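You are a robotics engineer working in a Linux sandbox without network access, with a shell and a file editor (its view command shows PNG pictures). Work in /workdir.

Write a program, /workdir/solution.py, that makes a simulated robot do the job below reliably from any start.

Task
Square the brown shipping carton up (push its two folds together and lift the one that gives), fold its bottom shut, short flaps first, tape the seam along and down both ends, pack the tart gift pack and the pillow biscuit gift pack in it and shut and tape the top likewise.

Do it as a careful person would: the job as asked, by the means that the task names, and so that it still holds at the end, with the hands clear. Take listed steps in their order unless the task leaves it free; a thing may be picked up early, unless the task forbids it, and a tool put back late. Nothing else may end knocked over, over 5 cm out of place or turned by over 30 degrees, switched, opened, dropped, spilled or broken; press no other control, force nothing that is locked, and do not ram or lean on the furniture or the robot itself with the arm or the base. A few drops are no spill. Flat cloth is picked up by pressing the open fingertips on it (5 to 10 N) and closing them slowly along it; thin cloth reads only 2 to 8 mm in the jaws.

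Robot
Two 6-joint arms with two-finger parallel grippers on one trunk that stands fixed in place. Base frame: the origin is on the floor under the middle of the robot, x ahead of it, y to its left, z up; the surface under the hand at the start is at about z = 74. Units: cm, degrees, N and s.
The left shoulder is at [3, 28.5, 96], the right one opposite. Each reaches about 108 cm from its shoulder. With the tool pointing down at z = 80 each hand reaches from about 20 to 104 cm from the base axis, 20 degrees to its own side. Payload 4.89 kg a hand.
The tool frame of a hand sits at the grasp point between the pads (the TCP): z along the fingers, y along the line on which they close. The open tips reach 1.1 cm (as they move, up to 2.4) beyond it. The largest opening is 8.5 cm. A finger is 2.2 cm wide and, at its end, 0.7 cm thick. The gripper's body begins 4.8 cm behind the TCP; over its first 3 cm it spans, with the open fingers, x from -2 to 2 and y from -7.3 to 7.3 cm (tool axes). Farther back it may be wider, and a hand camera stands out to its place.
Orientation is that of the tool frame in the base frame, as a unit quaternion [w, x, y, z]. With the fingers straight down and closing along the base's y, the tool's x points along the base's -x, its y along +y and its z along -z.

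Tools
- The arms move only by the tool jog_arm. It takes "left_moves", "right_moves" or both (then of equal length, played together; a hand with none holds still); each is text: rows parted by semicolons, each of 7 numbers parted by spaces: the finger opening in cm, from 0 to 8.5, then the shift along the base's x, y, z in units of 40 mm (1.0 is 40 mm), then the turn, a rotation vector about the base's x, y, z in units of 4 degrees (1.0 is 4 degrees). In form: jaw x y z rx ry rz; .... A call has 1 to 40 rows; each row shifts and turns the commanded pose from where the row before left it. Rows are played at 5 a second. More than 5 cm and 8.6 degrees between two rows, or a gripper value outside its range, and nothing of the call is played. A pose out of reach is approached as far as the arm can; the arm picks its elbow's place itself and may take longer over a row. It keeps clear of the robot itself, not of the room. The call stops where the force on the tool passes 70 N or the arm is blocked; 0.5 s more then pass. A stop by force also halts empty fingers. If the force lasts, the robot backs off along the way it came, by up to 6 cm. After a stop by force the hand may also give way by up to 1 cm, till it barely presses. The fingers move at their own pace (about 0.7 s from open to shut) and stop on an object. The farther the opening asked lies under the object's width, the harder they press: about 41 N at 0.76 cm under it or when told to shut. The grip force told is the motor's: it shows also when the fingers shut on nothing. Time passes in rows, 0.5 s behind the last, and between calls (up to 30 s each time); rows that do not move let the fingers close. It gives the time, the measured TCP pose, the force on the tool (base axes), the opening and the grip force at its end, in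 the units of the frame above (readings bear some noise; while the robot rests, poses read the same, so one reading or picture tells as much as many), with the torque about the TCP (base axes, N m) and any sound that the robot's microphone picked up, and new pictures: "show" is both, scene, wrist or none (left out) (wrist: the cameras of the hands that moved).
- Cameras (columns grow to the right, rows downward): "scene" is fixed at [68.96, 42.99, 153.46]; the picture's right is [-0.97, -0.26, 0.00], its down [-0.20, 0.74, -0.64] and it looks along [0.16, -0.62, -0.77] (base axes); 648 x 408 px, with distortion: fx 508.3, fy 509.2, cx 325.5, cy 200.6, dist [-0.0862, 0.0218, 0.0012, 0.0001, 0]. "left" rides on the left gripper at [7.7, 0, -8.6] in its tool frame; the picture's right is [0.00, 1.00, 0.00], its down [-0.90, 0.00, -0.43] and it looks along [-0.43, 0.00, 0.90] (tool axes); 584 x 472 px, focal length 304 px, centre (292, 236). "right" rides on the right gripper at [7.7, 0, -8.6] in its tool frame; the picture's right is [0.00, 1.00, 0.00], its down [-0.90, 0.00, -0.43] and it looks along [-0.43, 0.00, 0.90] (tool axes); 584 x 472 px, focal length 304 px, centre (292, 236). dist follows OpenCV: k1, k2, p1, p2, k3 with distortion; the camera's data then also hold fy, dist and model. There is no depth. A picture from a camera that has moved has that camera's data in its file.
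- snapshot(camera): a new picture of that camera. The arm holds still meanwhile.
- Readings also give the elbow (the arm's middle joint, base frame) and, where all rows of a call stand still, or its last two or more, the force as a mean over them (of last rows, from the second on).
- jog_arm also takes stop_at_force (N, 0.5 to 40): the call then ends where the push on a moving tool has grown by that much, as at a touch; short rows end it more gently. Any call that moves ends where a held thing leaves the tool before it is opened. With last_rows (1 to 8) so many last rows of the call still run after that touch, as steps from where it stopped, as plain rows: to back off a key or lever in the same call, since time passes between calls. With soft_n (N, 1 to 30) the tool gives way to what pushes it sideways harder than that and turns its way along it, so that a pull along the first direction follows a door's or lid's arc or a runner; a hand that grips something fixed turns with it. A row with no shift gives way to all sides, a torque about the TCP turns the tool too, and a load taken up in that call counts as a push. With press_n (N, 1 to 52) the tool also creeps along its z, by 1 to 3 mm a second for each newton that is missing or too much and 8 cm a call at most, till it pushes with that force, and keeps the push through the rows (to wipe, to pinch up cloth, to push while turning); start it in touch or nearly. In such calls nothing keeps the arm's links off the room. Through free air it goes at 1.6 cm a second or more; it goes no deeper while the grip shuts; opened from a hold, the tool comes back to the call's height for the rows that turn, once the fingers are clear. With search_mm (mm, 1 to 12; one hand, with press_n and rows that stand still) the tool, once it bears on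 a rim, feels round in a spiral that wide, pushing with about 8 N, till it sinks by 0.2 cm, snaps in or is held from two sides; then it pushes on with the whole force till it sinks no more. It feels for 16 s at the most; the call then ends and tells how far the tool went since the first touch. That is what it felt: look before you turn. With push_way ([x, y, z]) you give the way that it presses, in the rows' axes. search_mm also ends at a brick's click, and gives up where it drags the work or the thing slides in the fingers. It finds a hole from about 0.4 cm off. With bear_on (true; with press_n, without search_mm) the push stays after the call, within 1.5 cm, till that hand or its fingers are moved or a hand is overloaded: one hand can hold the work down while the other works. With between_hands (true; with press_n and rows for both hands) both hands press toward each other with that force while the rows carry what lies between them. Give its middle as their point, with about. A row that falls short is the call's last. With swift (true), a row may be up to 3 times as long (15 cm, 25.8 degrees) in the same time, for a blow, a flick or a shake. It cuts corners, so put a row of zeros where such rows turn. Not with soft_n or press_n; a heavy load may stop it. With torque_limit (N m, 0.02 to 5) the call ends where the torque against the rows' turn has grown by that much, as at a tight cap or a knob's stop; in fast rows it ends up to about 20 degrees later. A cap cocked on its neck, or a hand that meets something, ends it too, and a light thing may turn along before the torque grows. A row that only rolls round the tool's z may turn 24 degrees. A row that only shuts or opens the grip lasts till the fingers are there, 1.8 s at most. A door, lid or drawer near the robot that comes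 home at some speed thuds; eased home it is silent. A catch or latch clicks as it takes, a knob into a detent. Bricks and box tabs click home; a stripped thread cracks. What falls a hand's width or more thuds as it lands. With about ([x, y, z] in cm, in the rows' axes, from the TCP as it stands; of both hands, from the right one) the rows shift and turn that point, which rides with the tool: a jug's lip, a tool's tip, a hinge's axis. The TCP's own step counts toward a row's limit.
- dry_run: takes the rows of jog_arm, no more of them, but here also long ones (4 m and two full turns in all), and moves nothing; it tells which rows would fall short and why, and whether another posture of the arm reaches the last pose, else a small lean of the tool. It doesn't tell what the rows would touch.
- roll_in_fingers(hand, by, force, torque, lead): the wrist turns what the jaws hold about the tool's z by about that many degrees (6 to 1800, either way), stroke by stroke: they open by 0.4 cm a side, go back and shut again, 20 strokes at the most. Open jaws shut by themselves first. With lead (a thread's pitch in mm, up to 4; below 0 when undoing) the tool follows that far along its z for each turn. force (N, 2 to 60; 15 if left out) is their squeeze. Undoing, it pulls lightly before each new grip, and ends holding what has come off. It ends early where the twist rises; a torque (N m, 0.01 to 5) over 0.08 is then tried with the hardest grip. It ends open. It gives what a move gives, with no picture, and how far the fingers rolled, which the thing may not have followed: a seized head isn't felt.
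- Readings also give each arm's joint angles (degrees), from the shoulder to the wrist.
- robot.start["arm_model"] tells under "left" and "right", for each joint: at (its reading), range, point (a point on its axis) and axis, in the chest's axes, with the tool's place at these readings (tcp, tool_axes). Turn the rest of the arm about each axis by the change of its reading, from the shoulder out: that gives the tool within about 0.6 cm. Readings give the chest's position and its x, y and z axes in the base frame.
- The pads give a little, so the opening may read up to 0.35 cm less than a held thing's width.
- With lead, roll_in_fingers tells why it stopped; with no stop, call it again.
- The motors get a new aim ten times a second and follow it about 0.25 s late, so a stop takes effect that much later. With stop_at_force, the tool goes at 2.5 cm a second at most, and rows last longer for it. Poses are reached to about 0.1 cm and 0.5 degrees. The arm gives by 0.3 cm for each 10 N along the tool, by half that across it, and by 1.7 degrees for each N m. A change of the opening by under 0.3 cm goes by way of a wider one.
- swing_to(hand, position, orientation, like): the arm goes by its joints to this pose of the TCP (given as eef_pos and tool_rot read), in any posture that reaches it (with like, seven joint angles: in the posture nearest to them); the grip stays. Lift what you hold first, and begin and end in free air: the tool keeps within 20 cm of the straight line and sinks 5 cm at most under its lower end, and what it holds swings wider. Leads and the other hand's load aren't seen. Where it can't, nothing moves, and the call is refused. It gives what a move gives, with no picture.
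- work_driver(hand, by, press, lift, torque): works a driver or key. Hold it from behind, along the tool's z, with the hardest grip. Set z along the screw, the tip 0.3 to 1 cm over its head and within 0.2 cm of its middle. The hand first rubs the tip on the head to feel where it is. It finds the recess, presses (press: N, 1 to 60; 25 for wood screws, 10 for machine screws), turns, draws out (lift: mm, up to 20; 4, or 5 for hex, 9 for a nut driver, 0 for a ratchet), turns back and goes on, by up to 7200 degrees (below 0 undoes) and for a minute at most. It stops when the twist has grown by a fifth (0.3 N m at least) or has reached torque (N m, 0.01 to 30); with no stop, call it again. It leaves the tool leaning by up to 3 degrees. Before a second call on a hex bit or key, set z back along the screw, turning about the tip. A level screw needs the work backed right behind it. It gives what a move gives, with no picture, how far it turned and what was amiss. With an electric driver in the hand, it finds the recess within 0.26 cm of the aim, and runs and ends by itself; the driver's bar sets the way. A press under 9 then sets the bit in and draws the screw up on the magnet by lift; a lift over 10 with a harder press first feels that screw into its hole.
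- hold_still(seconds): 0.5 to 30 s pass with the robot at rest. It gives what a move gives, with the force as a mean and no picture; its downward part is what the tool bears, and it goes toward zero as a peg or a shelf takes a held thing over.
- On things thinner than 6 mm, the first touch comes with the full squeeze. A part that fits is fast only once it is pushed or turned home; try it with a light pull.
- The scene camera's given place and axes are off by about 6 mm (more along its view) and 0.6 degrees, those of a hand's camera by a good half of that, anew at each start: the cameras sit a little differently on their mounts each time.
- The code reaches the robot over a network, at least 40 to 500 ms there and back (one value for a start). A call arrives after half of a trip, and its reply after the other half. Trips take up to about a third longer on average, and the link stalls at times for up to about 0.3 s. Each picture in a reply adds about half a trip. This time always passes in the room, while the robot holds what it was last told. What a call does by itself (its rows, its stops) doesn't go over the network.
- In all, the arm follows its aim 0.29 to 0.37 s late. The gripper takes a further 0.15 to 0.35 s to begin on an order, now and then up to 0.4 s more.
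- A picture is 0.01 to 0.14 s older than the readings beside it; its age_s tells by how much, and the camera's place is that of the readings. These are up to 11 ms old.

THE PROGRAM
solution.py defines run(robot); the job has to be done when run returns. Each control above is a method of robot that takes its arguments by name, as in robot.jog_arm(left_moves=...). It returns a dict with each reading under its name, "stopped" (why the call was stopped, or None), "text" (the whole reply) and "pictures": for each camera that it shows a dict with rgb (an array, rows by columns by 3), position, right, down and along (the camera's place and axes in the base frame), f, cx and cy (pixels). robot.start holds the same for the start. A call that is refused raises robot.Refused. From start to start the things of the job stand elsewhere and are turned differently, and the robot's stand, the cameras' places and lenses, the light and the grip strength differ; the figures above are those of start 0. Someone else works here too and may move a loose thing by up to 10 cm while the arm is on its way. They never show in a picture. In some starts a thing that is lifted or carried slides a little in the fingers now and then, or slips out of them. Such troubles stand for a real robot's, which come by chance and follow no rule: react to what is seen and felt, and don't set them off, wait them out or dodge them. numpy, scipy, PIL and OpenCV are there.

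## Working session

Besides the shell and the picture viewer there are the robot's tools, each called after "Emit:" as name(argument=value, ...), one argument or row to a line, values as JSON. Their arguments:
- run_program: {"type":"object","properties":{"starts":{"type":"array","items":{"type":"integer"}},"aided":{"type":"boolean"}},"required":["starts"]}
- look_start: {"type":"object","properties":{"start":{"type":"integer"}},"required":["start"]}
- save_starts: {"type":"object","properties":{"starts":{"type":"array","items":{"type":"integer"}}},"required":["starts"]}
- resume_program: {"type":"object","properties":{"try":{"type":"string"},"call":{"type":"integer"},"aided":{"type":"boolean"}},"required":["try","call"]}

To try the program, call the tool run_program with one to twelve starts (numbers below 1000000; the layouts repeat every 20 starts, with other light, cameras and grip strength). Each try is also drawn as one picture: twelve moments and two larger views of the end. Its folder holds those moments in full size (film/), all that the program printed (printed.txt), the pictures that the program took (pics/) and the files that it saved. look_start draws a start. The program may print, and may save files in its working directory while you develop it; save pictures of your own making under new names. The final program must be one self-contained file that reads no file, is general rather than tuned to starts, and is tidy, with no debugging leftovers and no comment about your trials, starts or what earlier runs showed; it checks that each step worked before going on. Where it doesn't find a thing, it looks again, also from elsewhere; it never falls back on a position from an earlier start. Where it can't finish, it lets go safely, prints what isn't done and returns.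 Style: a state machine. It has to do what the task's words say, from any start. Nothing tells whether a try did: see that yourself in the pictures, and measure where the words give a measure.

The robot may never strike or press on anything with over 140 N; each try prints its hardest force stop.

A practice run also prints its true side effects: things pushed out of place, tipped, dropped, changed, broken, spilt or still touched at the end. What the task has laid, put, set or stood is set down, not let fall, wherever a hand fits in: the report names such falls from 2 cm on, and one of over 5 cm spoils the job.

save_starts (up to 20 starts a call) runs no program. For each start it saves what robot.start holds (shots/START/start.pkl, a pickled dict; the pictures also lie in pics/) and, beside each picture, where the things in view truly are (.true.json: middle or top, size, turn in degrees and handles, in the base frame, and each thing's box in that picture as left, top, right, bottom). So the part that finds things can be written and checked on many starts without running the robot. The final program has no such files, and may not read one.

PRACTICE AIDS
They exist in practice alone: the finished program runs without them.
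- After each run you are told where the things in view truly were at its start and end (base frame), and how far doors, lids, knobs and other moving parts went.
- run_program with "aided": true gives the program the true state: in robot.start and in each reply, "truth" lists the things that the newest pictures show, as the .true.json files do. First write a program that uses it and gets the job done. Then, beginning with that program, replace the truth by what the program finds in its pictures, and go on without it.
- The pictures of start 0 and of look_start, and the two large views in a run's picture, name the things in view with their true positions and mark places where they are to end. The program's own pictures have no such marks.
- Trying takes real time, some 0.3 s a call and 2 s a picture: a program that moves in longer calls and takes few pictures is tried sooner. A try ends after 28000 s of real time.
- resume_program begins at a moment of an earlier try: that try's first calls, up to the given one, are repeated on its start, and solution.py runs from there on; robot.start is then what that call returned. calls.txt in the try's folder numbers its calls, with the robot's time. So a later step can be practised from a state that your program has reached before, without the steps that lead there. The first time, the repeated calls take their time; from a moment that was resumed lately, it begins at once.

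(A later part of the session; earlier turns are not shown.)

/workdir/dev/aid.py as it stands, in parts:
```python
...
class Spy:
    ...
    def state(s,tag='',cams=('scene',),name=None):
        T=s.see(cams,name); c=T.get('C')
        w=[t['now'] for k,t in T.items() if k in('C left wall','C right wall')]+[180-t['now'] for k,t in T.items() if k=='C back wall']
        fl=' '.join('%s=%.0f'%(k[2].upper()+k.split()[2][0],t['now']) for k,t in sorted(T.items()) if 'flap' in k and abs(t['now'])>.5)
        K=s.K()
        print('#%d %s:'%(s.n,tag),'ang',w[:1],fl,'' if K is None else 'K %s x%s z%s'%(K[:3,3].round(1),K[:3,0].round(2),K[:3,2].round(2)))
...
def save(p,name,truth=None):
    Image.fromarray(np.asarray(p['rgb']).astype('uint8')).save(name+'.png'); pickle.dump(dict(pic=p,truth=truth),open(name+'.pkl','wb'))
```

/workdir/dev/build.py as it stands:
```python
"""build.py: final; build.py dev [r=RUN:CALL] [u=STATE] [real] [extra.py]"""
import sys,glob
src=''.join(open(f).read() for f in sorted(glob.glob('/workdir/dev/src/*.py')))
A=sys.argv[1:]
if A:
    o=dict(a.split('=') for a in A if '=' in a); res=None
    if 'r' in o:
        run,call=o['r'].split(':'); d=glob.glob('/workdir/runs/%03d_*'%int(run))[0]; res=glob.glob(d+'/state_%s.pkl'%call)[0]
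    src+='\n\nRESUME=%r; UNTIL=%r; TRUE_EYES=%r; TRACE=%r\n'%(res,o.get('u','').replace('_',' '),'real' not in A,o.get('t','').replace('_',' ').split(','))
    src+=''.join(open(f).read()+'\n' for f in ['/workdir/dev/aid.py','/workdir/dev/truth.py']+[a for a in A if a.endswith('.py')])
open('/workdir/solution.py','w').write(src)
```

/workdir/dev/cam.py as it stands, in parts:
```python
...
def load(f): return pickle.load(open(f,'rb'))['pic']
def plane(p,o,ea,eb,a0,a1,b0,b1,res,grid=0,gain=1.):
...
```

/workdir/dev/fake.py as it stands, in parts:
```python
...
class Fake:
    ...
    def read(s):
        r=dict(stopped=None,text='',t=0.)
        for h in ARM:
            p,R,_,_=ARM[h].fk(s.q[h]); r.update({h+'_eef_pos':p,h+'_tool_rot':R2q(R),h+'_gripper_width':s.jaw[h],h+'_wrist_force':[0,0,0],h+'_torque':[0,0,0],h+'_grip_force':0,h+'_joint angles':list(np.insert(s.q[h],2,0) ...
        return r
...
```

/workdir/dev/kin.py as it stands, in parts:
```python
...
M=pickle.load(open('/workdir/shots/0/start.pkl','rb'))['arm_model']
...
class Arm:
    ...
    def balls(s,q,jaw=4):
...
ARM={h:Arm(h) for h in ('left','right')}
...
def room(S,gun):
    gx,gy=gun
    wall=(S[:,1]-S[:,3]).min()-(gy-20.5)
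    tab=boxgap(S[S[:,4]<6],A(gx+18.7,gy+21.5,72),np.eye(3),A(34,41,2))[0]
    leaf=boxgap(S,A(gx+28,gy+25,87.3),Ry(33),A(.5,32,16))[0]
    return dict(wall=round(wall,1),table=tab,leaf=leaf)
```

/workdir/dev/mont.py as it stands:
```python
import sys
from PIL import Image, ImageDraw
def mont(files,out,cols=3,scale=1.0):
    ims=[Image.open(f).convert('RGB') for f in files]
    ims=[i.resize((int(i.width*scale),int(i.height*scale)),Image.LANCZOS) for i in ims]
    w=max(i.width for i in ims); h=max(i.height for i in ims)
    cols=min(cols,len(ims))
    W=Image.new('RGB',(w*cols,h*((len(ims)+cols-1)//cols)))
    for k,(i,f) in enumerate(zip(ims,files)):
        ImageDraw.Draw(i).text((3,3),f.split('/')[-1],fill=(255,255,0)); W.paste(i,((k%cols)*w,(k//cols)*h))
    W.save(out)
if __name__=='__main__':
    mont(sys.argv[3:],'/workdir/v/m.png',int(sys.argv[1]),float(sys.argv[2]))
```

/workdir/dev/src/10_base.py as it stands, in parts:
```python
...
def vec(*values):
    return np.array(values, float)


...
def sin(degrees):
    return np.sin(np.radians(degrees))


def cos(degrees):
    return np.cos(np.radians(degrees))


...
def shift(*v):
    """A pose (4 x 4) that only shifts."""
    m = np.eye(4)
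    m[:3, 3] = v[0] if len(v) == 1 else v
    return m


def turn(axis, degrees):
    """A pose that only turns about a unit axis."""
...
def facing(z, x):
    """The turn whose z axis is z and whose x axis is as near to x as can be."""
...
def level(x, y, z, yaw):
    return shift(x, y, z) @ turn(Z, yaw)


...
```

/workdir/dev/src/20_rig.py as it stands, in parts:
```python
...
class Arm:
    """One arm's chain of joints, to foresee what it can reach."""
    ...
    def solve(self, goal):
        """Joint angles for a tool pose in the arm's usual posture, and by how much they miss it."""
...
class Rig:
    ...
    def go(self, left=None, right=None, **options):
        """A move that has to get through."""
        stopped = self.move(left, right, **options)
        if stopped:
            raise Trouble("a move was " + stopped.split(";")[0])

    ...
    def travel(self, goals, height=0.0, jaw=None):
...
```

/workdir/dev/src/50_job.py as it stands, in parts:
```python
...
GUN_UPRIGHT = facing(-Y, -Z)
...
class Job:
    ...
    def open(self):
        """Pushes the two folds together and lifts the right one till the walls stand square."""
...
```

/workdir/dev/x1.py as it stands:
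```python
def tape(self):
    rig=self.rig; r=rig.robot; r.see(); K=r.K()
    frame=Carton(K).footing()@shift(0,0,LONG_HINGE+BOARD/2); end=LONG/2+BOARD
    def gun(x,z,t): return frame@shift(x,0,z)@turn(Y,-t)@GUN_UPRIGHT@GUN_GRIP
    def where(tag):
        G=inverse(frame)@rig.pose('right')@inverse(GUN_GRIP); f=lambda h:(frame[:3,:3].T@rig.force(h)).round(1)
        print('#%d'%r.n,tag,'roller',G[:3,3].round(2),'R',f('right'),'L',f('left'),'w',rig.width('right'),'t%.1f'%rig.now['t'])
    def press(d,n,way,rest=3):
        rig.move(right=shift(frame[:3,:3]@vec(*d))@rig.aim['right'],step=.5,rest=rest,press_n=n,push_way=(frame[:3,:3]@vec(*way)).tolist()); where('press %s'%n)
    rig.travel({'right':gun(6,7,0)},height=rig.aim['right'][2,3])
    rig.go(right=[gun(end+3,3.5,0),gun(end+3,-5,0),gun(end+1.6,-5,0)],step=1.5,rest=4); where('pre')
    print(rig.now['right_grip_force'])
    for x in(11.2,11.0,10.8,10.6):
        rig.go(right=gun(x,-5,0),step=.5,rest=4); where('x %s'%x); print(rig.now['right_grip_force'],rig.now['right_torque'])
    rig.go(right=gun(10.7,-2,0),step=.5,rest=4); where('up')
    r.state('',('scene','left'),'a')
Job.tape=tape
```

Emit:
resume_program(
  try="016_start19",
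  call=69,
  aided=true,
)

```text
start 19: the program ran to its end; ended at 210 s after 10 calls; force stops 0; side effects: parcel back bottom is still touched; parcel front bottom is still touched; parcel gun is still touched; picture: runs/019_start19/film.png
truly, at the start (base frame, cm): brown shipping carton middle [76.4, -8.3, 74.2], turned -91.0 degrees; tart gift pack middle [73.0, 10.5, 75.9], turned 12.0 degrees; brown shipping carton inside top [72.0, -8.2, 81.3], turned -91.0 degrees; pillow biscuit gift pack middle [91.5, 10.1, 75.9], turned 178.0 degrees; brown shipping carton back bottom flap middle [67.5, -22.1, 75.1], turned to 0.0 degrees (shut 90.0, open 0.0); blue tape gun middle [74.3, -44.5, 76.9], turned 2.0 degrees; brown shipping carton back wall middle [76.1, -22.3, 75.1], turned to 178.0 degrees (shut 90.0, open 0.0); brown shipping carton back top flap middle [84.7, -22.5, 75.1], turned to 0.0 degrees (shut 90.0, open 0.0); brown shipping carton front bottom flap middle [67.8, -8.2, 74.2], turned to 0.0 degrees (shut 90.0, open 0.0); brown shipping carton left bottom flap middle [68.3, -5.1, 74.8], turned to 0.0 degrees (shut 90.0, open 0.0); brown shipping carton left wall middle [76.5, -5.3, 74.8], turned to 2.0 degrees (shut 90.0, open 0.0); brown shipping carton front top flap middle [85.1, -8.5, 74.2], turned to 0.0 degrees (shut 90.0, open 0.0); brown shipping carton left top flap middle [84.7, -5.5, 74.8], turned to 0.0 degrees (shut 90.0, open 0.0)
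truly, at the end (base frame, cm): brown shipping carton middle [65.9, -18.8, 86.1], turned -13.0 degrees; tart gift pack middle [73.0, 10.5, 75.9], turned 12.0 degrees; brown shipping carton inside top [67.5, -11.8, 90.6], turned -13.0 degrees; pillow biscuit gift pack middle [91.5, 10.1, 75.9], turned 178.0 degrees; brown shipping carton left bottom flap middle [60.8, -10.1, 90.8], turned to 89.9 degrees (shut 90.0, open 0.0); brown shipping carton front bottom flap middle [66.7, -15.3, 91.2], turned to 89.9 degrees (shut 90.0, open 0.0); brown shipping carton back bottom flap middle [67.7, -8.1, 91.2], turned to 90.2 degrees (shut 90.0, open 0.0); brown shipping carton left wall middle [57.3, -9.4, 86.1], turned to 92.5 degrees (shut 90.0, open 0.0); blue tape gun middle [82.9, -14.8, 103.5], turned 10.0 degrees; brown shipping carton right bottom flap middle [73.6, -13.3, 90.8], turned to 89.9 degrees (shut 90.0, open 0.0); brown shipping carton back wall middle [68.5, -4.6, 86.1], turned to 87.5 degrees (shut 90.0, open 0.0); brown shipping carton left top flap middle [57.3, -9.4, 77.9], turned to 0.0 degrees (shut 90.0, open 0.0); brown shipping carton right wall middle [77.1, -13.9, 86.1], turned to 92.5 degrees (shut 90.0, open 0.0); brown shipping carton back top flap middle [68.5, -4.5, 77.5], turned to -1.1 degrees (shut 90.0, open 0.0); carton leaflet middle [111.5, -10.5, 87.3], turned -94.0 degrees
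truly, parts that move: brown shipping carton back bottom flap turns from 90 (shut) to 0 (open) degrees: 0 at the start, 0 to 90.2 on the way, 90.2 at the end; brown shipping carton back wall turns from 90 (shut) to 0 (open) degrees: 178 at the start, 87.5 to 178 on the way, 87.5 at the end; brown shipping carton back top flap turns from 90 (shut) to 0 (open) degrees: 0 at the start, -1.1 to 0 on the way, -1.1 at the end; brown shipping carton front bottom flap turns from 90 (shut) to 0 (open) degrees: 0 at the start, 0 to 89.9 on the way, 89.9 at the end; brown shipping carton left bottom flap turns from 90 (shut) to 0 (open) degrees: 0 at the start, 0 to 89.9 on the way, 89.9 at the end; brown shipping carton left wall turns from 90 (shut) to 0 (open) degrees: 2 at the start, 2 to 92.5 on the way, 92.5 at the end; brown shipping carton front top flap turns from 90 (shut) to 0 (open) degrees: 0 at the start, 0 to 0 on the way, 0 at the end; brown shipping carton left top flap turns from 90 (shut) to 0 (open) degrees: 0 at the start, 0 to 0 on the way, 0 at the end
== tape @69 t191
#72 pre roller [12.    0.11 -4.82] R [-0.4 -0.2 -4.2] L [-1.1  1.8  8.8] w 2.2 t199.8
20.4
#73 x 11.2 roller [11.73  0.12 -4.86] R [ 3.3  0.1 -4.2] L [-1.9  1.4  8.8] w 2.2 t201.7
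20.8 [-0.08, -0.68, -0.01]
  !74  heard: rip
#74 x 11.0 roller [11.67  0.07 -4.83] R [ 4.2  0.7 -4.4] L [-1.8  1.2  8.8] w 2.2 t203.4
20.5 [-0.05, -0.74, -0.01]
#75 x 10.8 roller [11.55  0.13 -4.81] R [ 4.7  0.4 -4.1] L [-2.2  1.   9.2] w 2.2 t205.1
20.5 [-0.09, -0.87, 0.04]
#76 x 10.6 roller [11.4   0.19 -4.83] R [ 5.   1.1 -3.9] L [-2.4  0.7  8.9] w 2.24 t206.8
20.7 [-0.11, -1.01, 0.04]
  !77  heard: rip
#77 up roller [11.33  0.05 -1.84] R [ 4.3  0.  -4.4] L [-2.7  0.7  8.7] w 2.24 t209.7
#79 : ang [92.5] Bb=90 Bt=-1 Fb=90 Lb=90 Rb=90 K [ 67.2 -11.7  86.1] x[ 0.98 -0.22 -0.  ] z[-0. -0.  1.]
```

```bash
cd /workdir/dev && python3 - <<'E'
import pickle,numpy as np
from cam import *
from PIL import Image
ims=[]
for n in(64,66):
    d=pickle.load(open('/workdir/runs/016_start19/see_%03d_gun.pkl'%n,'rb')); p=d['pictures'][0]; G=d['guess']
    Image.fromarray(np.asarray(p['rgb']).astype('uint8')).save('/tmp/g%d.png'%n)
    if n==64: Image.fromarray(plane(p,G[:3,3]+[0,0,1.2],G[:3,0],G[:3,1],-31,4,-4,13,.03,2,1.4)).save('/tmp/go.png')
a=Image.new('RGB',(1170,472+567)); a.paste(Image.open('/tmp/g64.png'),(0,0)); a.paste(Image.open('/tmp/g66.png'),(586,0)); a.paste(Image.open('/tmp/go.png'),(0,472)); a.save('/workdir/v/m.png')
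E
```

```text
(no output)
```

View /workdir/v/m.png

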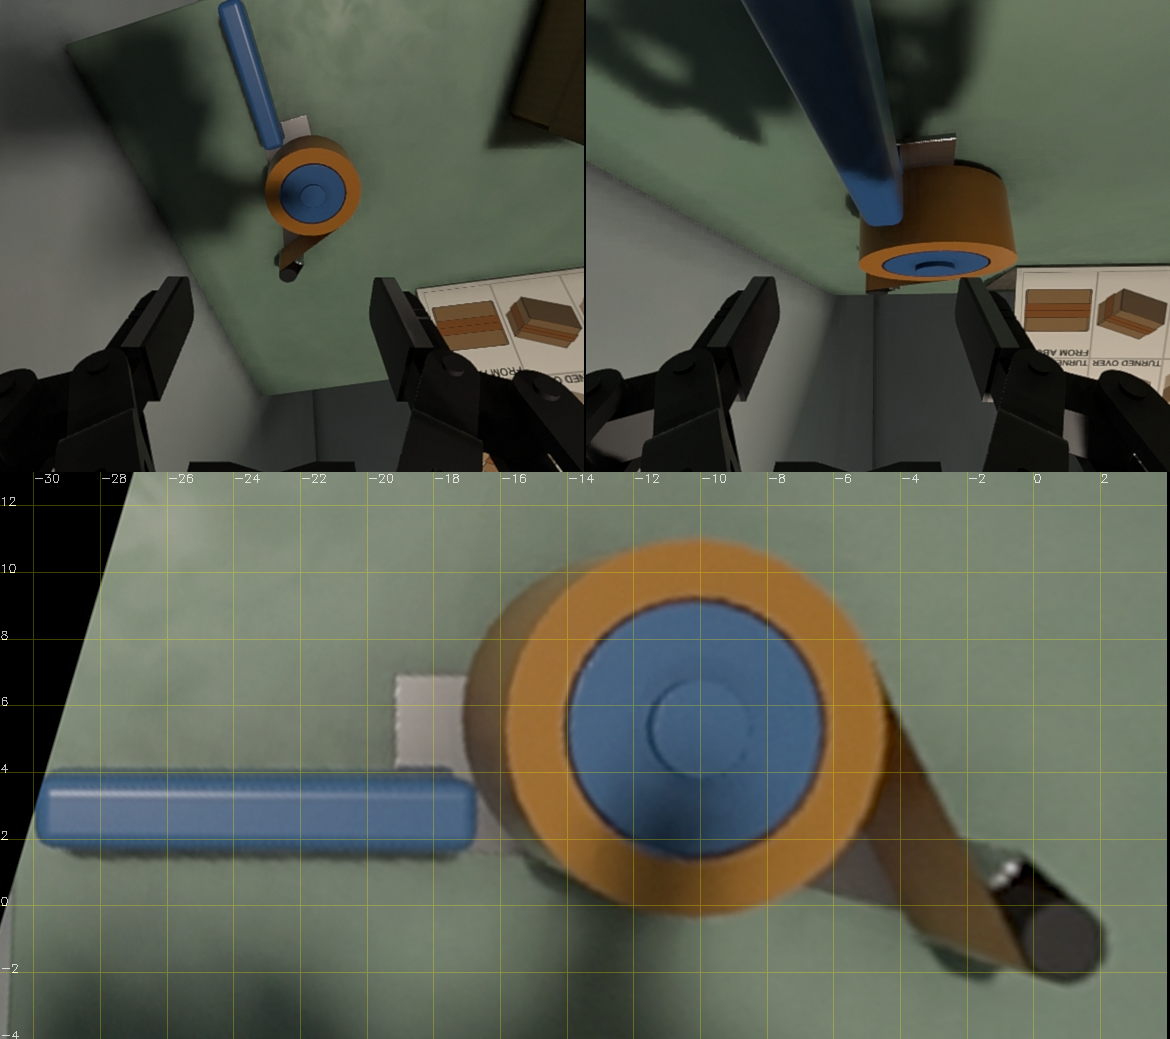

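```bash
cd /workdir/dev && python3 - <<'E'
s=open('x1.py').read()
a=s.index("    print(rig.now['right_grip_force'])"); b=s.index("    r.state(")
s=s[:a]+'''    def g(tag,*P): rig.go(right=[gun(*p) for p in P],step=.5,rest=4); where(tag)
    g('start',(10.85,-6.5,0)); g('ease',(11.5,-6.5,0)); g('low',(11.5,-5,0)); g('low',(11.5,-3.5,0)); g('high',(10.9,-3.5,0)); g('up',(10.9,-.7,0))
    g('corner',(11.7,-.7,0),(11.7,0,0),(11.3,.9,0),(10.5,1.45,0),(9.6,1.45,0)); g('down',(9.6,1.0,5)); g('top',(7.6,1.0,8)); g('ease',(7.6,1.25,8)); g('low',(6,1.25,8)); g('low',(4.5,1.25,8)); g('high',(4.5,1.,8)); g('top',(2.5,1.,8))
    rig.go(right=[gun(2.5,3,8),gun(2.5,12,8),gun(22,14,0)],step=1); where('off')
    rig.travel({'right':gun(22,14,0)@shift(0,0,-0.1)})
    r.state('',('scene',),'b')
'''+s[b:]
s=s.replace('-5,0),gun(end+1.6,-5,0)','-6.5,0),gun(end+1.6,-6.5,0)')
open('x1.py','w').write(s)
E
python3 build.py dev r=16:69 x1.py
```

```text
(no output)
```

Emit:
resume_program(
  try="016_start19",
  call=69,
  aided=true,
)

```text
start 19: the program ran to its end; ended at 242 s after 22 calls; force stops 0; side effects: parcel back bottom is still touched; parcel front bottom is still touched; parcel gun is still touched; picture: runs/020_start19/film.png
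truly, at the start (base frame, cm): brown shipping carton middle [76.4, -8.3, 74.2], turned -91.0 degrees; tart gift pack middle [73.0, 10.5, 75.9], turned 12.0 degrees; brown shipping carton inside top [72.0, -8.2, 81.3], turned -91.0 degrees; pillow biscuit gift pack middle [91.5, 10.1, 75.9], turned 178.0 degrees; brown shipping carton back bottom flap middle [67.5, -22.1, 75.1], turned to 0.0 degrees (shut 90.0, open 0.0); blue tape gun middle [74.3, -44.5, 76.9], turned 2.0 degrees; brown shipping carton back wall middle [76.1, -22.3, 75.1], turned to 178.0 degrees (shut 90.0, open 0.0); brown shipping carton back top flap middle [84.7, -22.5, 75.1], turned to 0.0 degrees (shut 90.0, open 0.0); brown shipping carton front bottom flap middle [67.8, -8.2, 74.2], turned to 0.0 degrees (shut 90.0, open 0.0); brown shipping carton left bottom flap middle [68.3, -5.1, 74.8], turned to 0.0 degrees (shut 90.0, open 0.0); brown shipping carton left wall middle [76.5, -5.3, 74.8], turned to 2.0 degrees (shut 90.0, open 0.0); brown shipping carton front top flap middle [85.1, -8.5, 74.2], turned to 0.0 degrees (shut 90.0, open 0.0); brown shipping carton left top flap middle [84.7, -5.5, 74.8], turned to 0.0 degrees (shut 90.0, open 0.0)
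truly, at the end (base frame, cm): brown shipping carton middle [66.0, -18.7, 86.1], turned -13.0 degrees; tart gift pack middle [73.0, 10.5, 75.9], turned 12.0 degrees; brown shipping carton inside top [67.5, -11.7, 90.6], turned -13.0 degrees; pillow biscuit gift pack middle [91.5, 10.1, 75.9], turned 178.0 degrees; brown shipping carton left bottom flap middle [60.8, -10.1, 90.8], turned to 90.0 degrees (shut 90.0, open 0.0); brown shipping carton front bottom flap middle [66.8, -15.3, 91.2], turned to 90.3 degrees (shut 90.0, open 0.0); brown shipping carton back bottom flap middle [67.7, -8.1, 91.2], turned to 90.3 degrees (shut 90.0, open 0.0); brown shipping carton left wall middle [57.3, -9.4, 86.1], turned to 92.4 degrees (shut 90.0, open 0.0); blue tape gun middle [89.8, -18.4, 119.1], turned 76.0 degrees; brown shipping carton right bottom flap middle [73.7, -13.3, 90.8], turned to 90.0 degrees (shut 90.0, open 0.0); brown shipping carton back wall middle [68.5, -4.6, 86.1], turned to 87.6 degrees (shut 90.0, open 0.0); brown shipping carton left top flap middle [57.3, -9.4, 77.9], turned to 0.0 degrees (shut 90.0, open 0.0); brown shipping carton right wall middle [77.2, -13.9, 86.1], turned to 92.4 degrees (shut 90.0, open 0.0); brown shipping carton back top flap middle [68.5, -4.5, 77.5], turned to -0.8 degrees (shut 90.0, open 0.0)
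truly, parts that move: brown shipping carton back bottom flap turns from 90 (shut) to 0 (open) degrees: 0 at the start, 0 to 90.3 on the way, 90.3 at the end; brown shipping carton back wall turns from 90 (shut) to 0 (open) degrees: 178 at the start, 87.5 to 178 on the way, 87.6 at the end; brown shipping carton back top flap turns from 90 (shut) to 0 (open) degrees: 0 at the start, -1.1 to 0 on the way, -0.8 at the end; brown shipping carton front bottom flap turns from 90 (shut) to 0 (open) degrees: 0 at the start, 0 to 90.3 on the way, 90.3 at the end; brown shipping carton left bottom flap turns from 90 (shut) to 0 (open) degrees: 0 at the start, 0 to 90 on the way, 90 at the end; brown shipping carton left wall turns from 90 (shut) to 0 (open) degrees: 2 at the start, 2 to 92.5 on the way, 92.4 at the end; brown shipping carton front top flap turns from 90 (shut) to 0 (open) degrees: 0 at the start, 0 to 0 on the way, 0 at the end; brown shipping carton left top flap turns from 90 (shut) to 0 (open) degrees: 0 at the start, 0 to 0 on the way, 0 at the end
== tape @69 t191
#72 pre roller [11.85  0.06 -6.23] R [-0.5 -0.3 -4.3] L [-1.1  1.8  8.8] w 2.2 t199.8
#73 start roller [11.55  0.11 -6.37] R [ 4.6  0.2 -3.8] L [-2.   1.3  8.9] w 2.2 t202.0
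#74 ease roller [11.59  0.   -6.35] R [ 1.8  0.2 -4.3] L [-1.6  1.3  8.8] w 2.2 t203.9
#75 low roller [11.62  0.01 -4.75] R [ 1.3 -0.  -3.9] L [-1.8  1.2  9.1] w 2.2 t206.0
#76 low roller [11.64  0.08 -3.38] R [ 1.5 -0.1 -4. ] L [-1.8  1.2  8.9] w 2.2 t208.1
  !77  heard: rip
#77 high roller [11.55  0.07 -3.35] R [ 4.2  0.5 -4.4] L [-2.2  1.   8.9] w 2.2 t210.0
  !78  heard: rip
#78 up roller [11.58  0.12 -0.53] R [ 3.9  0.2 -4.2] L [-2.   0.9  8.9] w 2.2 t212.7
#79 corner roller [9.46 0.05 1.74] R [ 0.   0.3 -4.1] L [-1.8  1.2  8.9] w 2.2 t216.2
  !80  heard: rip
#80 down roller [9.4  0.12 1.5 ] R [0.3 0.8 2.5] L [-1.   0.7  8.2] w 2.2 t218.5
  !81  heard: rip
#81 top roller [7.68 0.02 1.52] R [ 0.8 -0.1  3.8] L [-0.8  0.6  8. ] w 2.2 t221.4
#82 ease roller [ 7.54 -0.    1.53] R [ 0.5 -0.1  0.3] L [-1.   0.8  8.1] w 2.2 t223.2
  !83  heard: rip
#83 low roller [5.97 0.05 1.52] R [0.6 0.2 0. ] L [-1.1  0.8  8.2] w 2.2 t225.5
  !84  heard: rip
#84 low roller [4.32 0.09 1.53] R [-0.1 -0.2 -3.8] L [-1.4  0.7  8.5] w 2.2 t227.6
#85 high roller [4.33 0.12 1.51] R [0.1 0.3 1.5] L [-1.   0.6  8.2] w 2.2 t229.3
  !86  heard: rip
#86 top roller [ 2.52 -0.02  1.51] R [ 0.9 -0.2  2.9] L [-1.1  0.7  8.2] w 2.2 t231.6
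  !87  right hand out of reach, approached as far as the arm can: row 31 (row 31: joint 3 at its end (1 is at the shoulder); short by 0.5 cm and 0.0 degrees) | heard: snap
#87 off roller [18.97  0.25 14.03] R [-0.7  0.1 -4.9] L [-0.4  0.1  7.7] w 2.2 t238.6
  !88  right hand out of reach, approached as far as the arm can: row 6 (row 6: joint 3 at its end (1 is at the shoulder); short by 0.9 cm and 0.0 degrees)
#89 : ang [92.4] Bb=90 Bt=-1 Fb=90 Lb=90 Rb=90 K [ 67.2 -11.7  86.1] x[ 0.98 -0.22 -0.  ] z[ 0. -0.  1.]
#91 : ang [92.4] Bb=90 Bt=-1 Fb=90 Lb=90 Rb=90 K [ 67.2 -11.7  86.1] x[ 0.98 -0.22 -0.  ] z[ 0. -0.  1.]
```

```bash
cd /workdir/runs/020_start19 && python3 - <<'E'
from PIL import Image
i=Image.open('b.png'); i.crop((270,110,450,290)).resize((620,620),Image.LANCZOS).save('/tmp/b.png')
Image.open('a_l.png').resize((767,620)).save('/tmp/c.png')
E
python3 /workdir/dev/mont.py 2 1 /tmp/b.png /tmp/c.png
```

```text
(no output)
```

View /workdir/v/m.png

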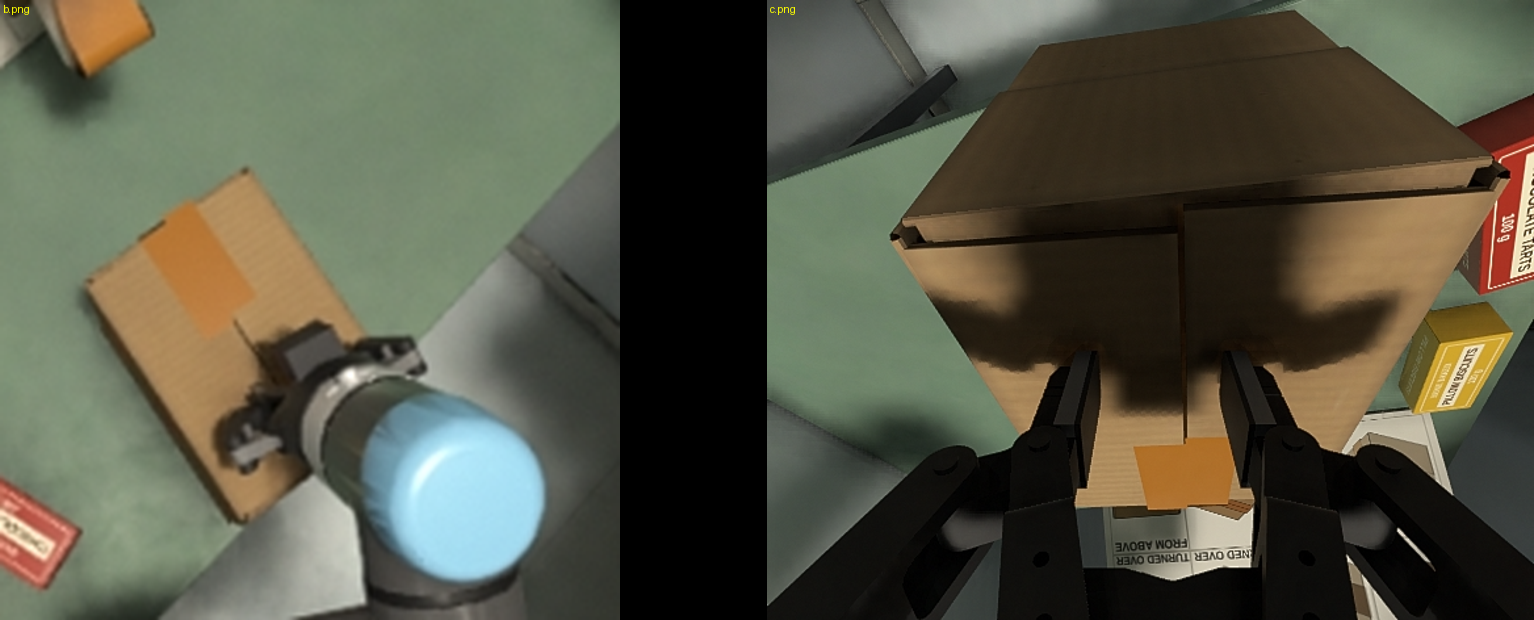

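```bash
cd /workdir && ls runs/001*/ runs/002*/ | head -60; ls v | head -30
```

```text
runs/002_start3/:
calls.txt
film
film.png
g0.pkl
g0.png
g1.pkl
g1.png
g2.pkl
g2.png
g3.pkl
g3.png
g4.pkl
g4.png
g5.pkl
g5.png
pics
printed.txt
solution.py
all0.png
all1.png
card.png
gun.png
m.png
m2.png
s0.pngls: cannot access 'runs/001*/': No such file or directory
```

```bash
cd /workdir && python3 -c "
from PIL import Image
i=Image.open('v/card.png'); print(i.size); i.thumbnail((1100,700)); i.save('v/m.png')"
```

```text
(1680, 980)
```

View /workdir/v/m.png

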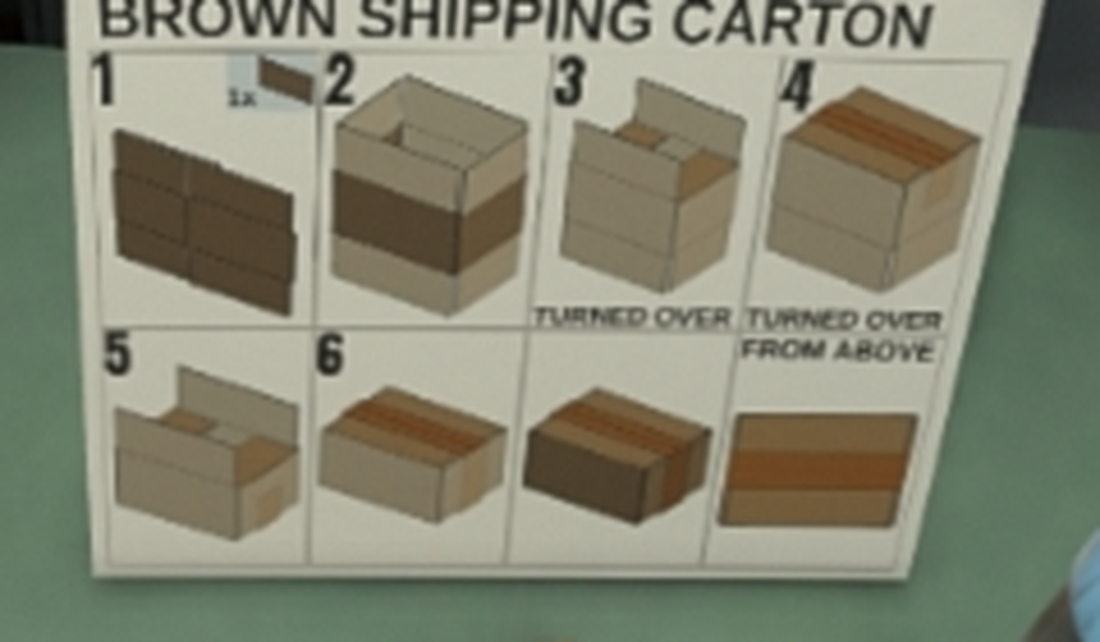

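```bash
cd /workdir/dev && cat > t4.py <<'E'
from fake import *
G=load(); globals().update({k:v for k,v in G.items() if not k.startswith('__')})
A=Arm(kin.M['right'],vec(0,0,96))
def ok(pose,x0,y0):
    q,m=A.solve(pose)
    if m>.1: return 'reach'
    room_=np.minimum(q-A.low,A.high-q); room_[2]=99; room_[3]-=10
    if room_.min()<4: return 'j%d'%(room_.argmin()+1)
    B=ARM['right'].balls(np.delete(q,2),2.2); r=room(B,(x0+15.3,y0))
    if r['wall']<1.5: return 'wall'
    if r['table']<1: return 'tab'
    return ''
for gam in(45,55):
  GR=shift(-19,3.1,0)@facing(X*cos(gam)-Z*sin(gam),-X-Z)
  for x0,y0 in((64,-54.5),(64,-44.5),(59,-39.5),(49,-39.5),(49,-54.5)):
    for x in sorted({max(66,x0+8),max(70,x0+8)}):
      o=[]
      for yaw in(-30,-20,-6,8):
        fr=level(x,y0+31.5,91.3,yaw)
        f=0;wf=''
        for t in range(0,-70,-5):
            wf=ok(fr@shift(11.7,0,-5)@turn(Y,-t)@GUN_UPRIGHT@GR,x0,y0) or ok(fr@shift(11.7,0,0)@turn(Y,-t)@GUN_UPRIGHT@GR,x0,y0)
            if wf: break
            f=t
        n=0;wn=''
        for t in range(40,95,5):
            wn=ok(fr@shift(-11.7,0,-5)@turn(Y,-t)@GUN_UPRIGHT@GR,x0,y0) or ok(fr@shift(-11.7,0,1)@turn(Y,-t)@GUN_UPRIGHT@GR,x0,y0)
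            if wn: break
            n=t
        o.append('%4d %-5s %2d %-5s'%(f,wf,n,wn))
      print(gam,(x0,y0),x,'|'.join(o))
E
python3 t4.py
```

```text
45 (64, -54.5) 72  -30 j4    80 reach| -20 reach 50 j4   |  -5 j4    45 j4   |   0 j4    55 j4   
45 (64, -44.5) 72  -30 j4    90      | -20 j4    80 j5   |  -5 j4    55 j4   |   0 j4    50 j4   
45 (59, -39.5) 67  -35 wall  90      | -30 reach 85 reach| -15 reach 55 j4   |  -5 reach 45 j4   
45 (59, -39.5) 70  -35 wall  90      | -25 j4    85 j5   | -10 reach 75 reach|   0 reach 50 j4   
45 (49, -39.5) 66  -35 wall  90      | -30 j4    85 reach| -15 j4    50 j4   |  -5 j4    45 j4   
45 (49, -39.5) 70  -35 wall  90      | -25 j4    85 j5   | -10 reach 75 reach|   0 reach 50 j4   
45 (49, -54.5) 66  -40 j4    75 j5   | -30 j4    40 j4   | -15 j4     0 j4   | -10 j4    50 j4   
45 (49, -54.5) 70  -30 j4    80 reach| -20 j4    45 j4   | -10 reach 40 j4   |   0 j4    50 j4   
55 (64, -54.5) 72  -35 j4    75 reach| -25 j4    50 j4   | -10 reach 45 j4   |   0 reach 90      
55 (64, -44.5) 72  -35 wall  85 j5   | -25 j4    75 j5   | -10 j4    55 j4   |   0 reach 55 j4   
55 (59, -39.5) 67  -30 wall  90      | -40 reach 80 reach| -20 reach 50 j4   |  -5 j4    45 j4   
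55 (59, -39.5) 70  -30 wall  90      | -30 j4    80 j5   | -15 reach 70 j5   |   0 j4    50 j4   
55 (49, -39.5) 66  -30 wall  90      | -40 j4    80 reach| -20 j4    50 j4   | -10 j4    45 j4   
55 (49, -39.5) 70  -30 wall  90      | -30 j4    80 j5   | -15 reach 70 j5   |   0 j4    50 j4   
55 (49, -54.5) 66  -40 wall  45 j4   | -35 j4     0 j4   | -20 reach  0 j4   | -10 reach 60 j4   
55 (49, -54.5) 70  -40 wall  70 j5   | -25 j4    40 j4   | -15 j4    40 j4   |  -5 reach 70 j4   
```

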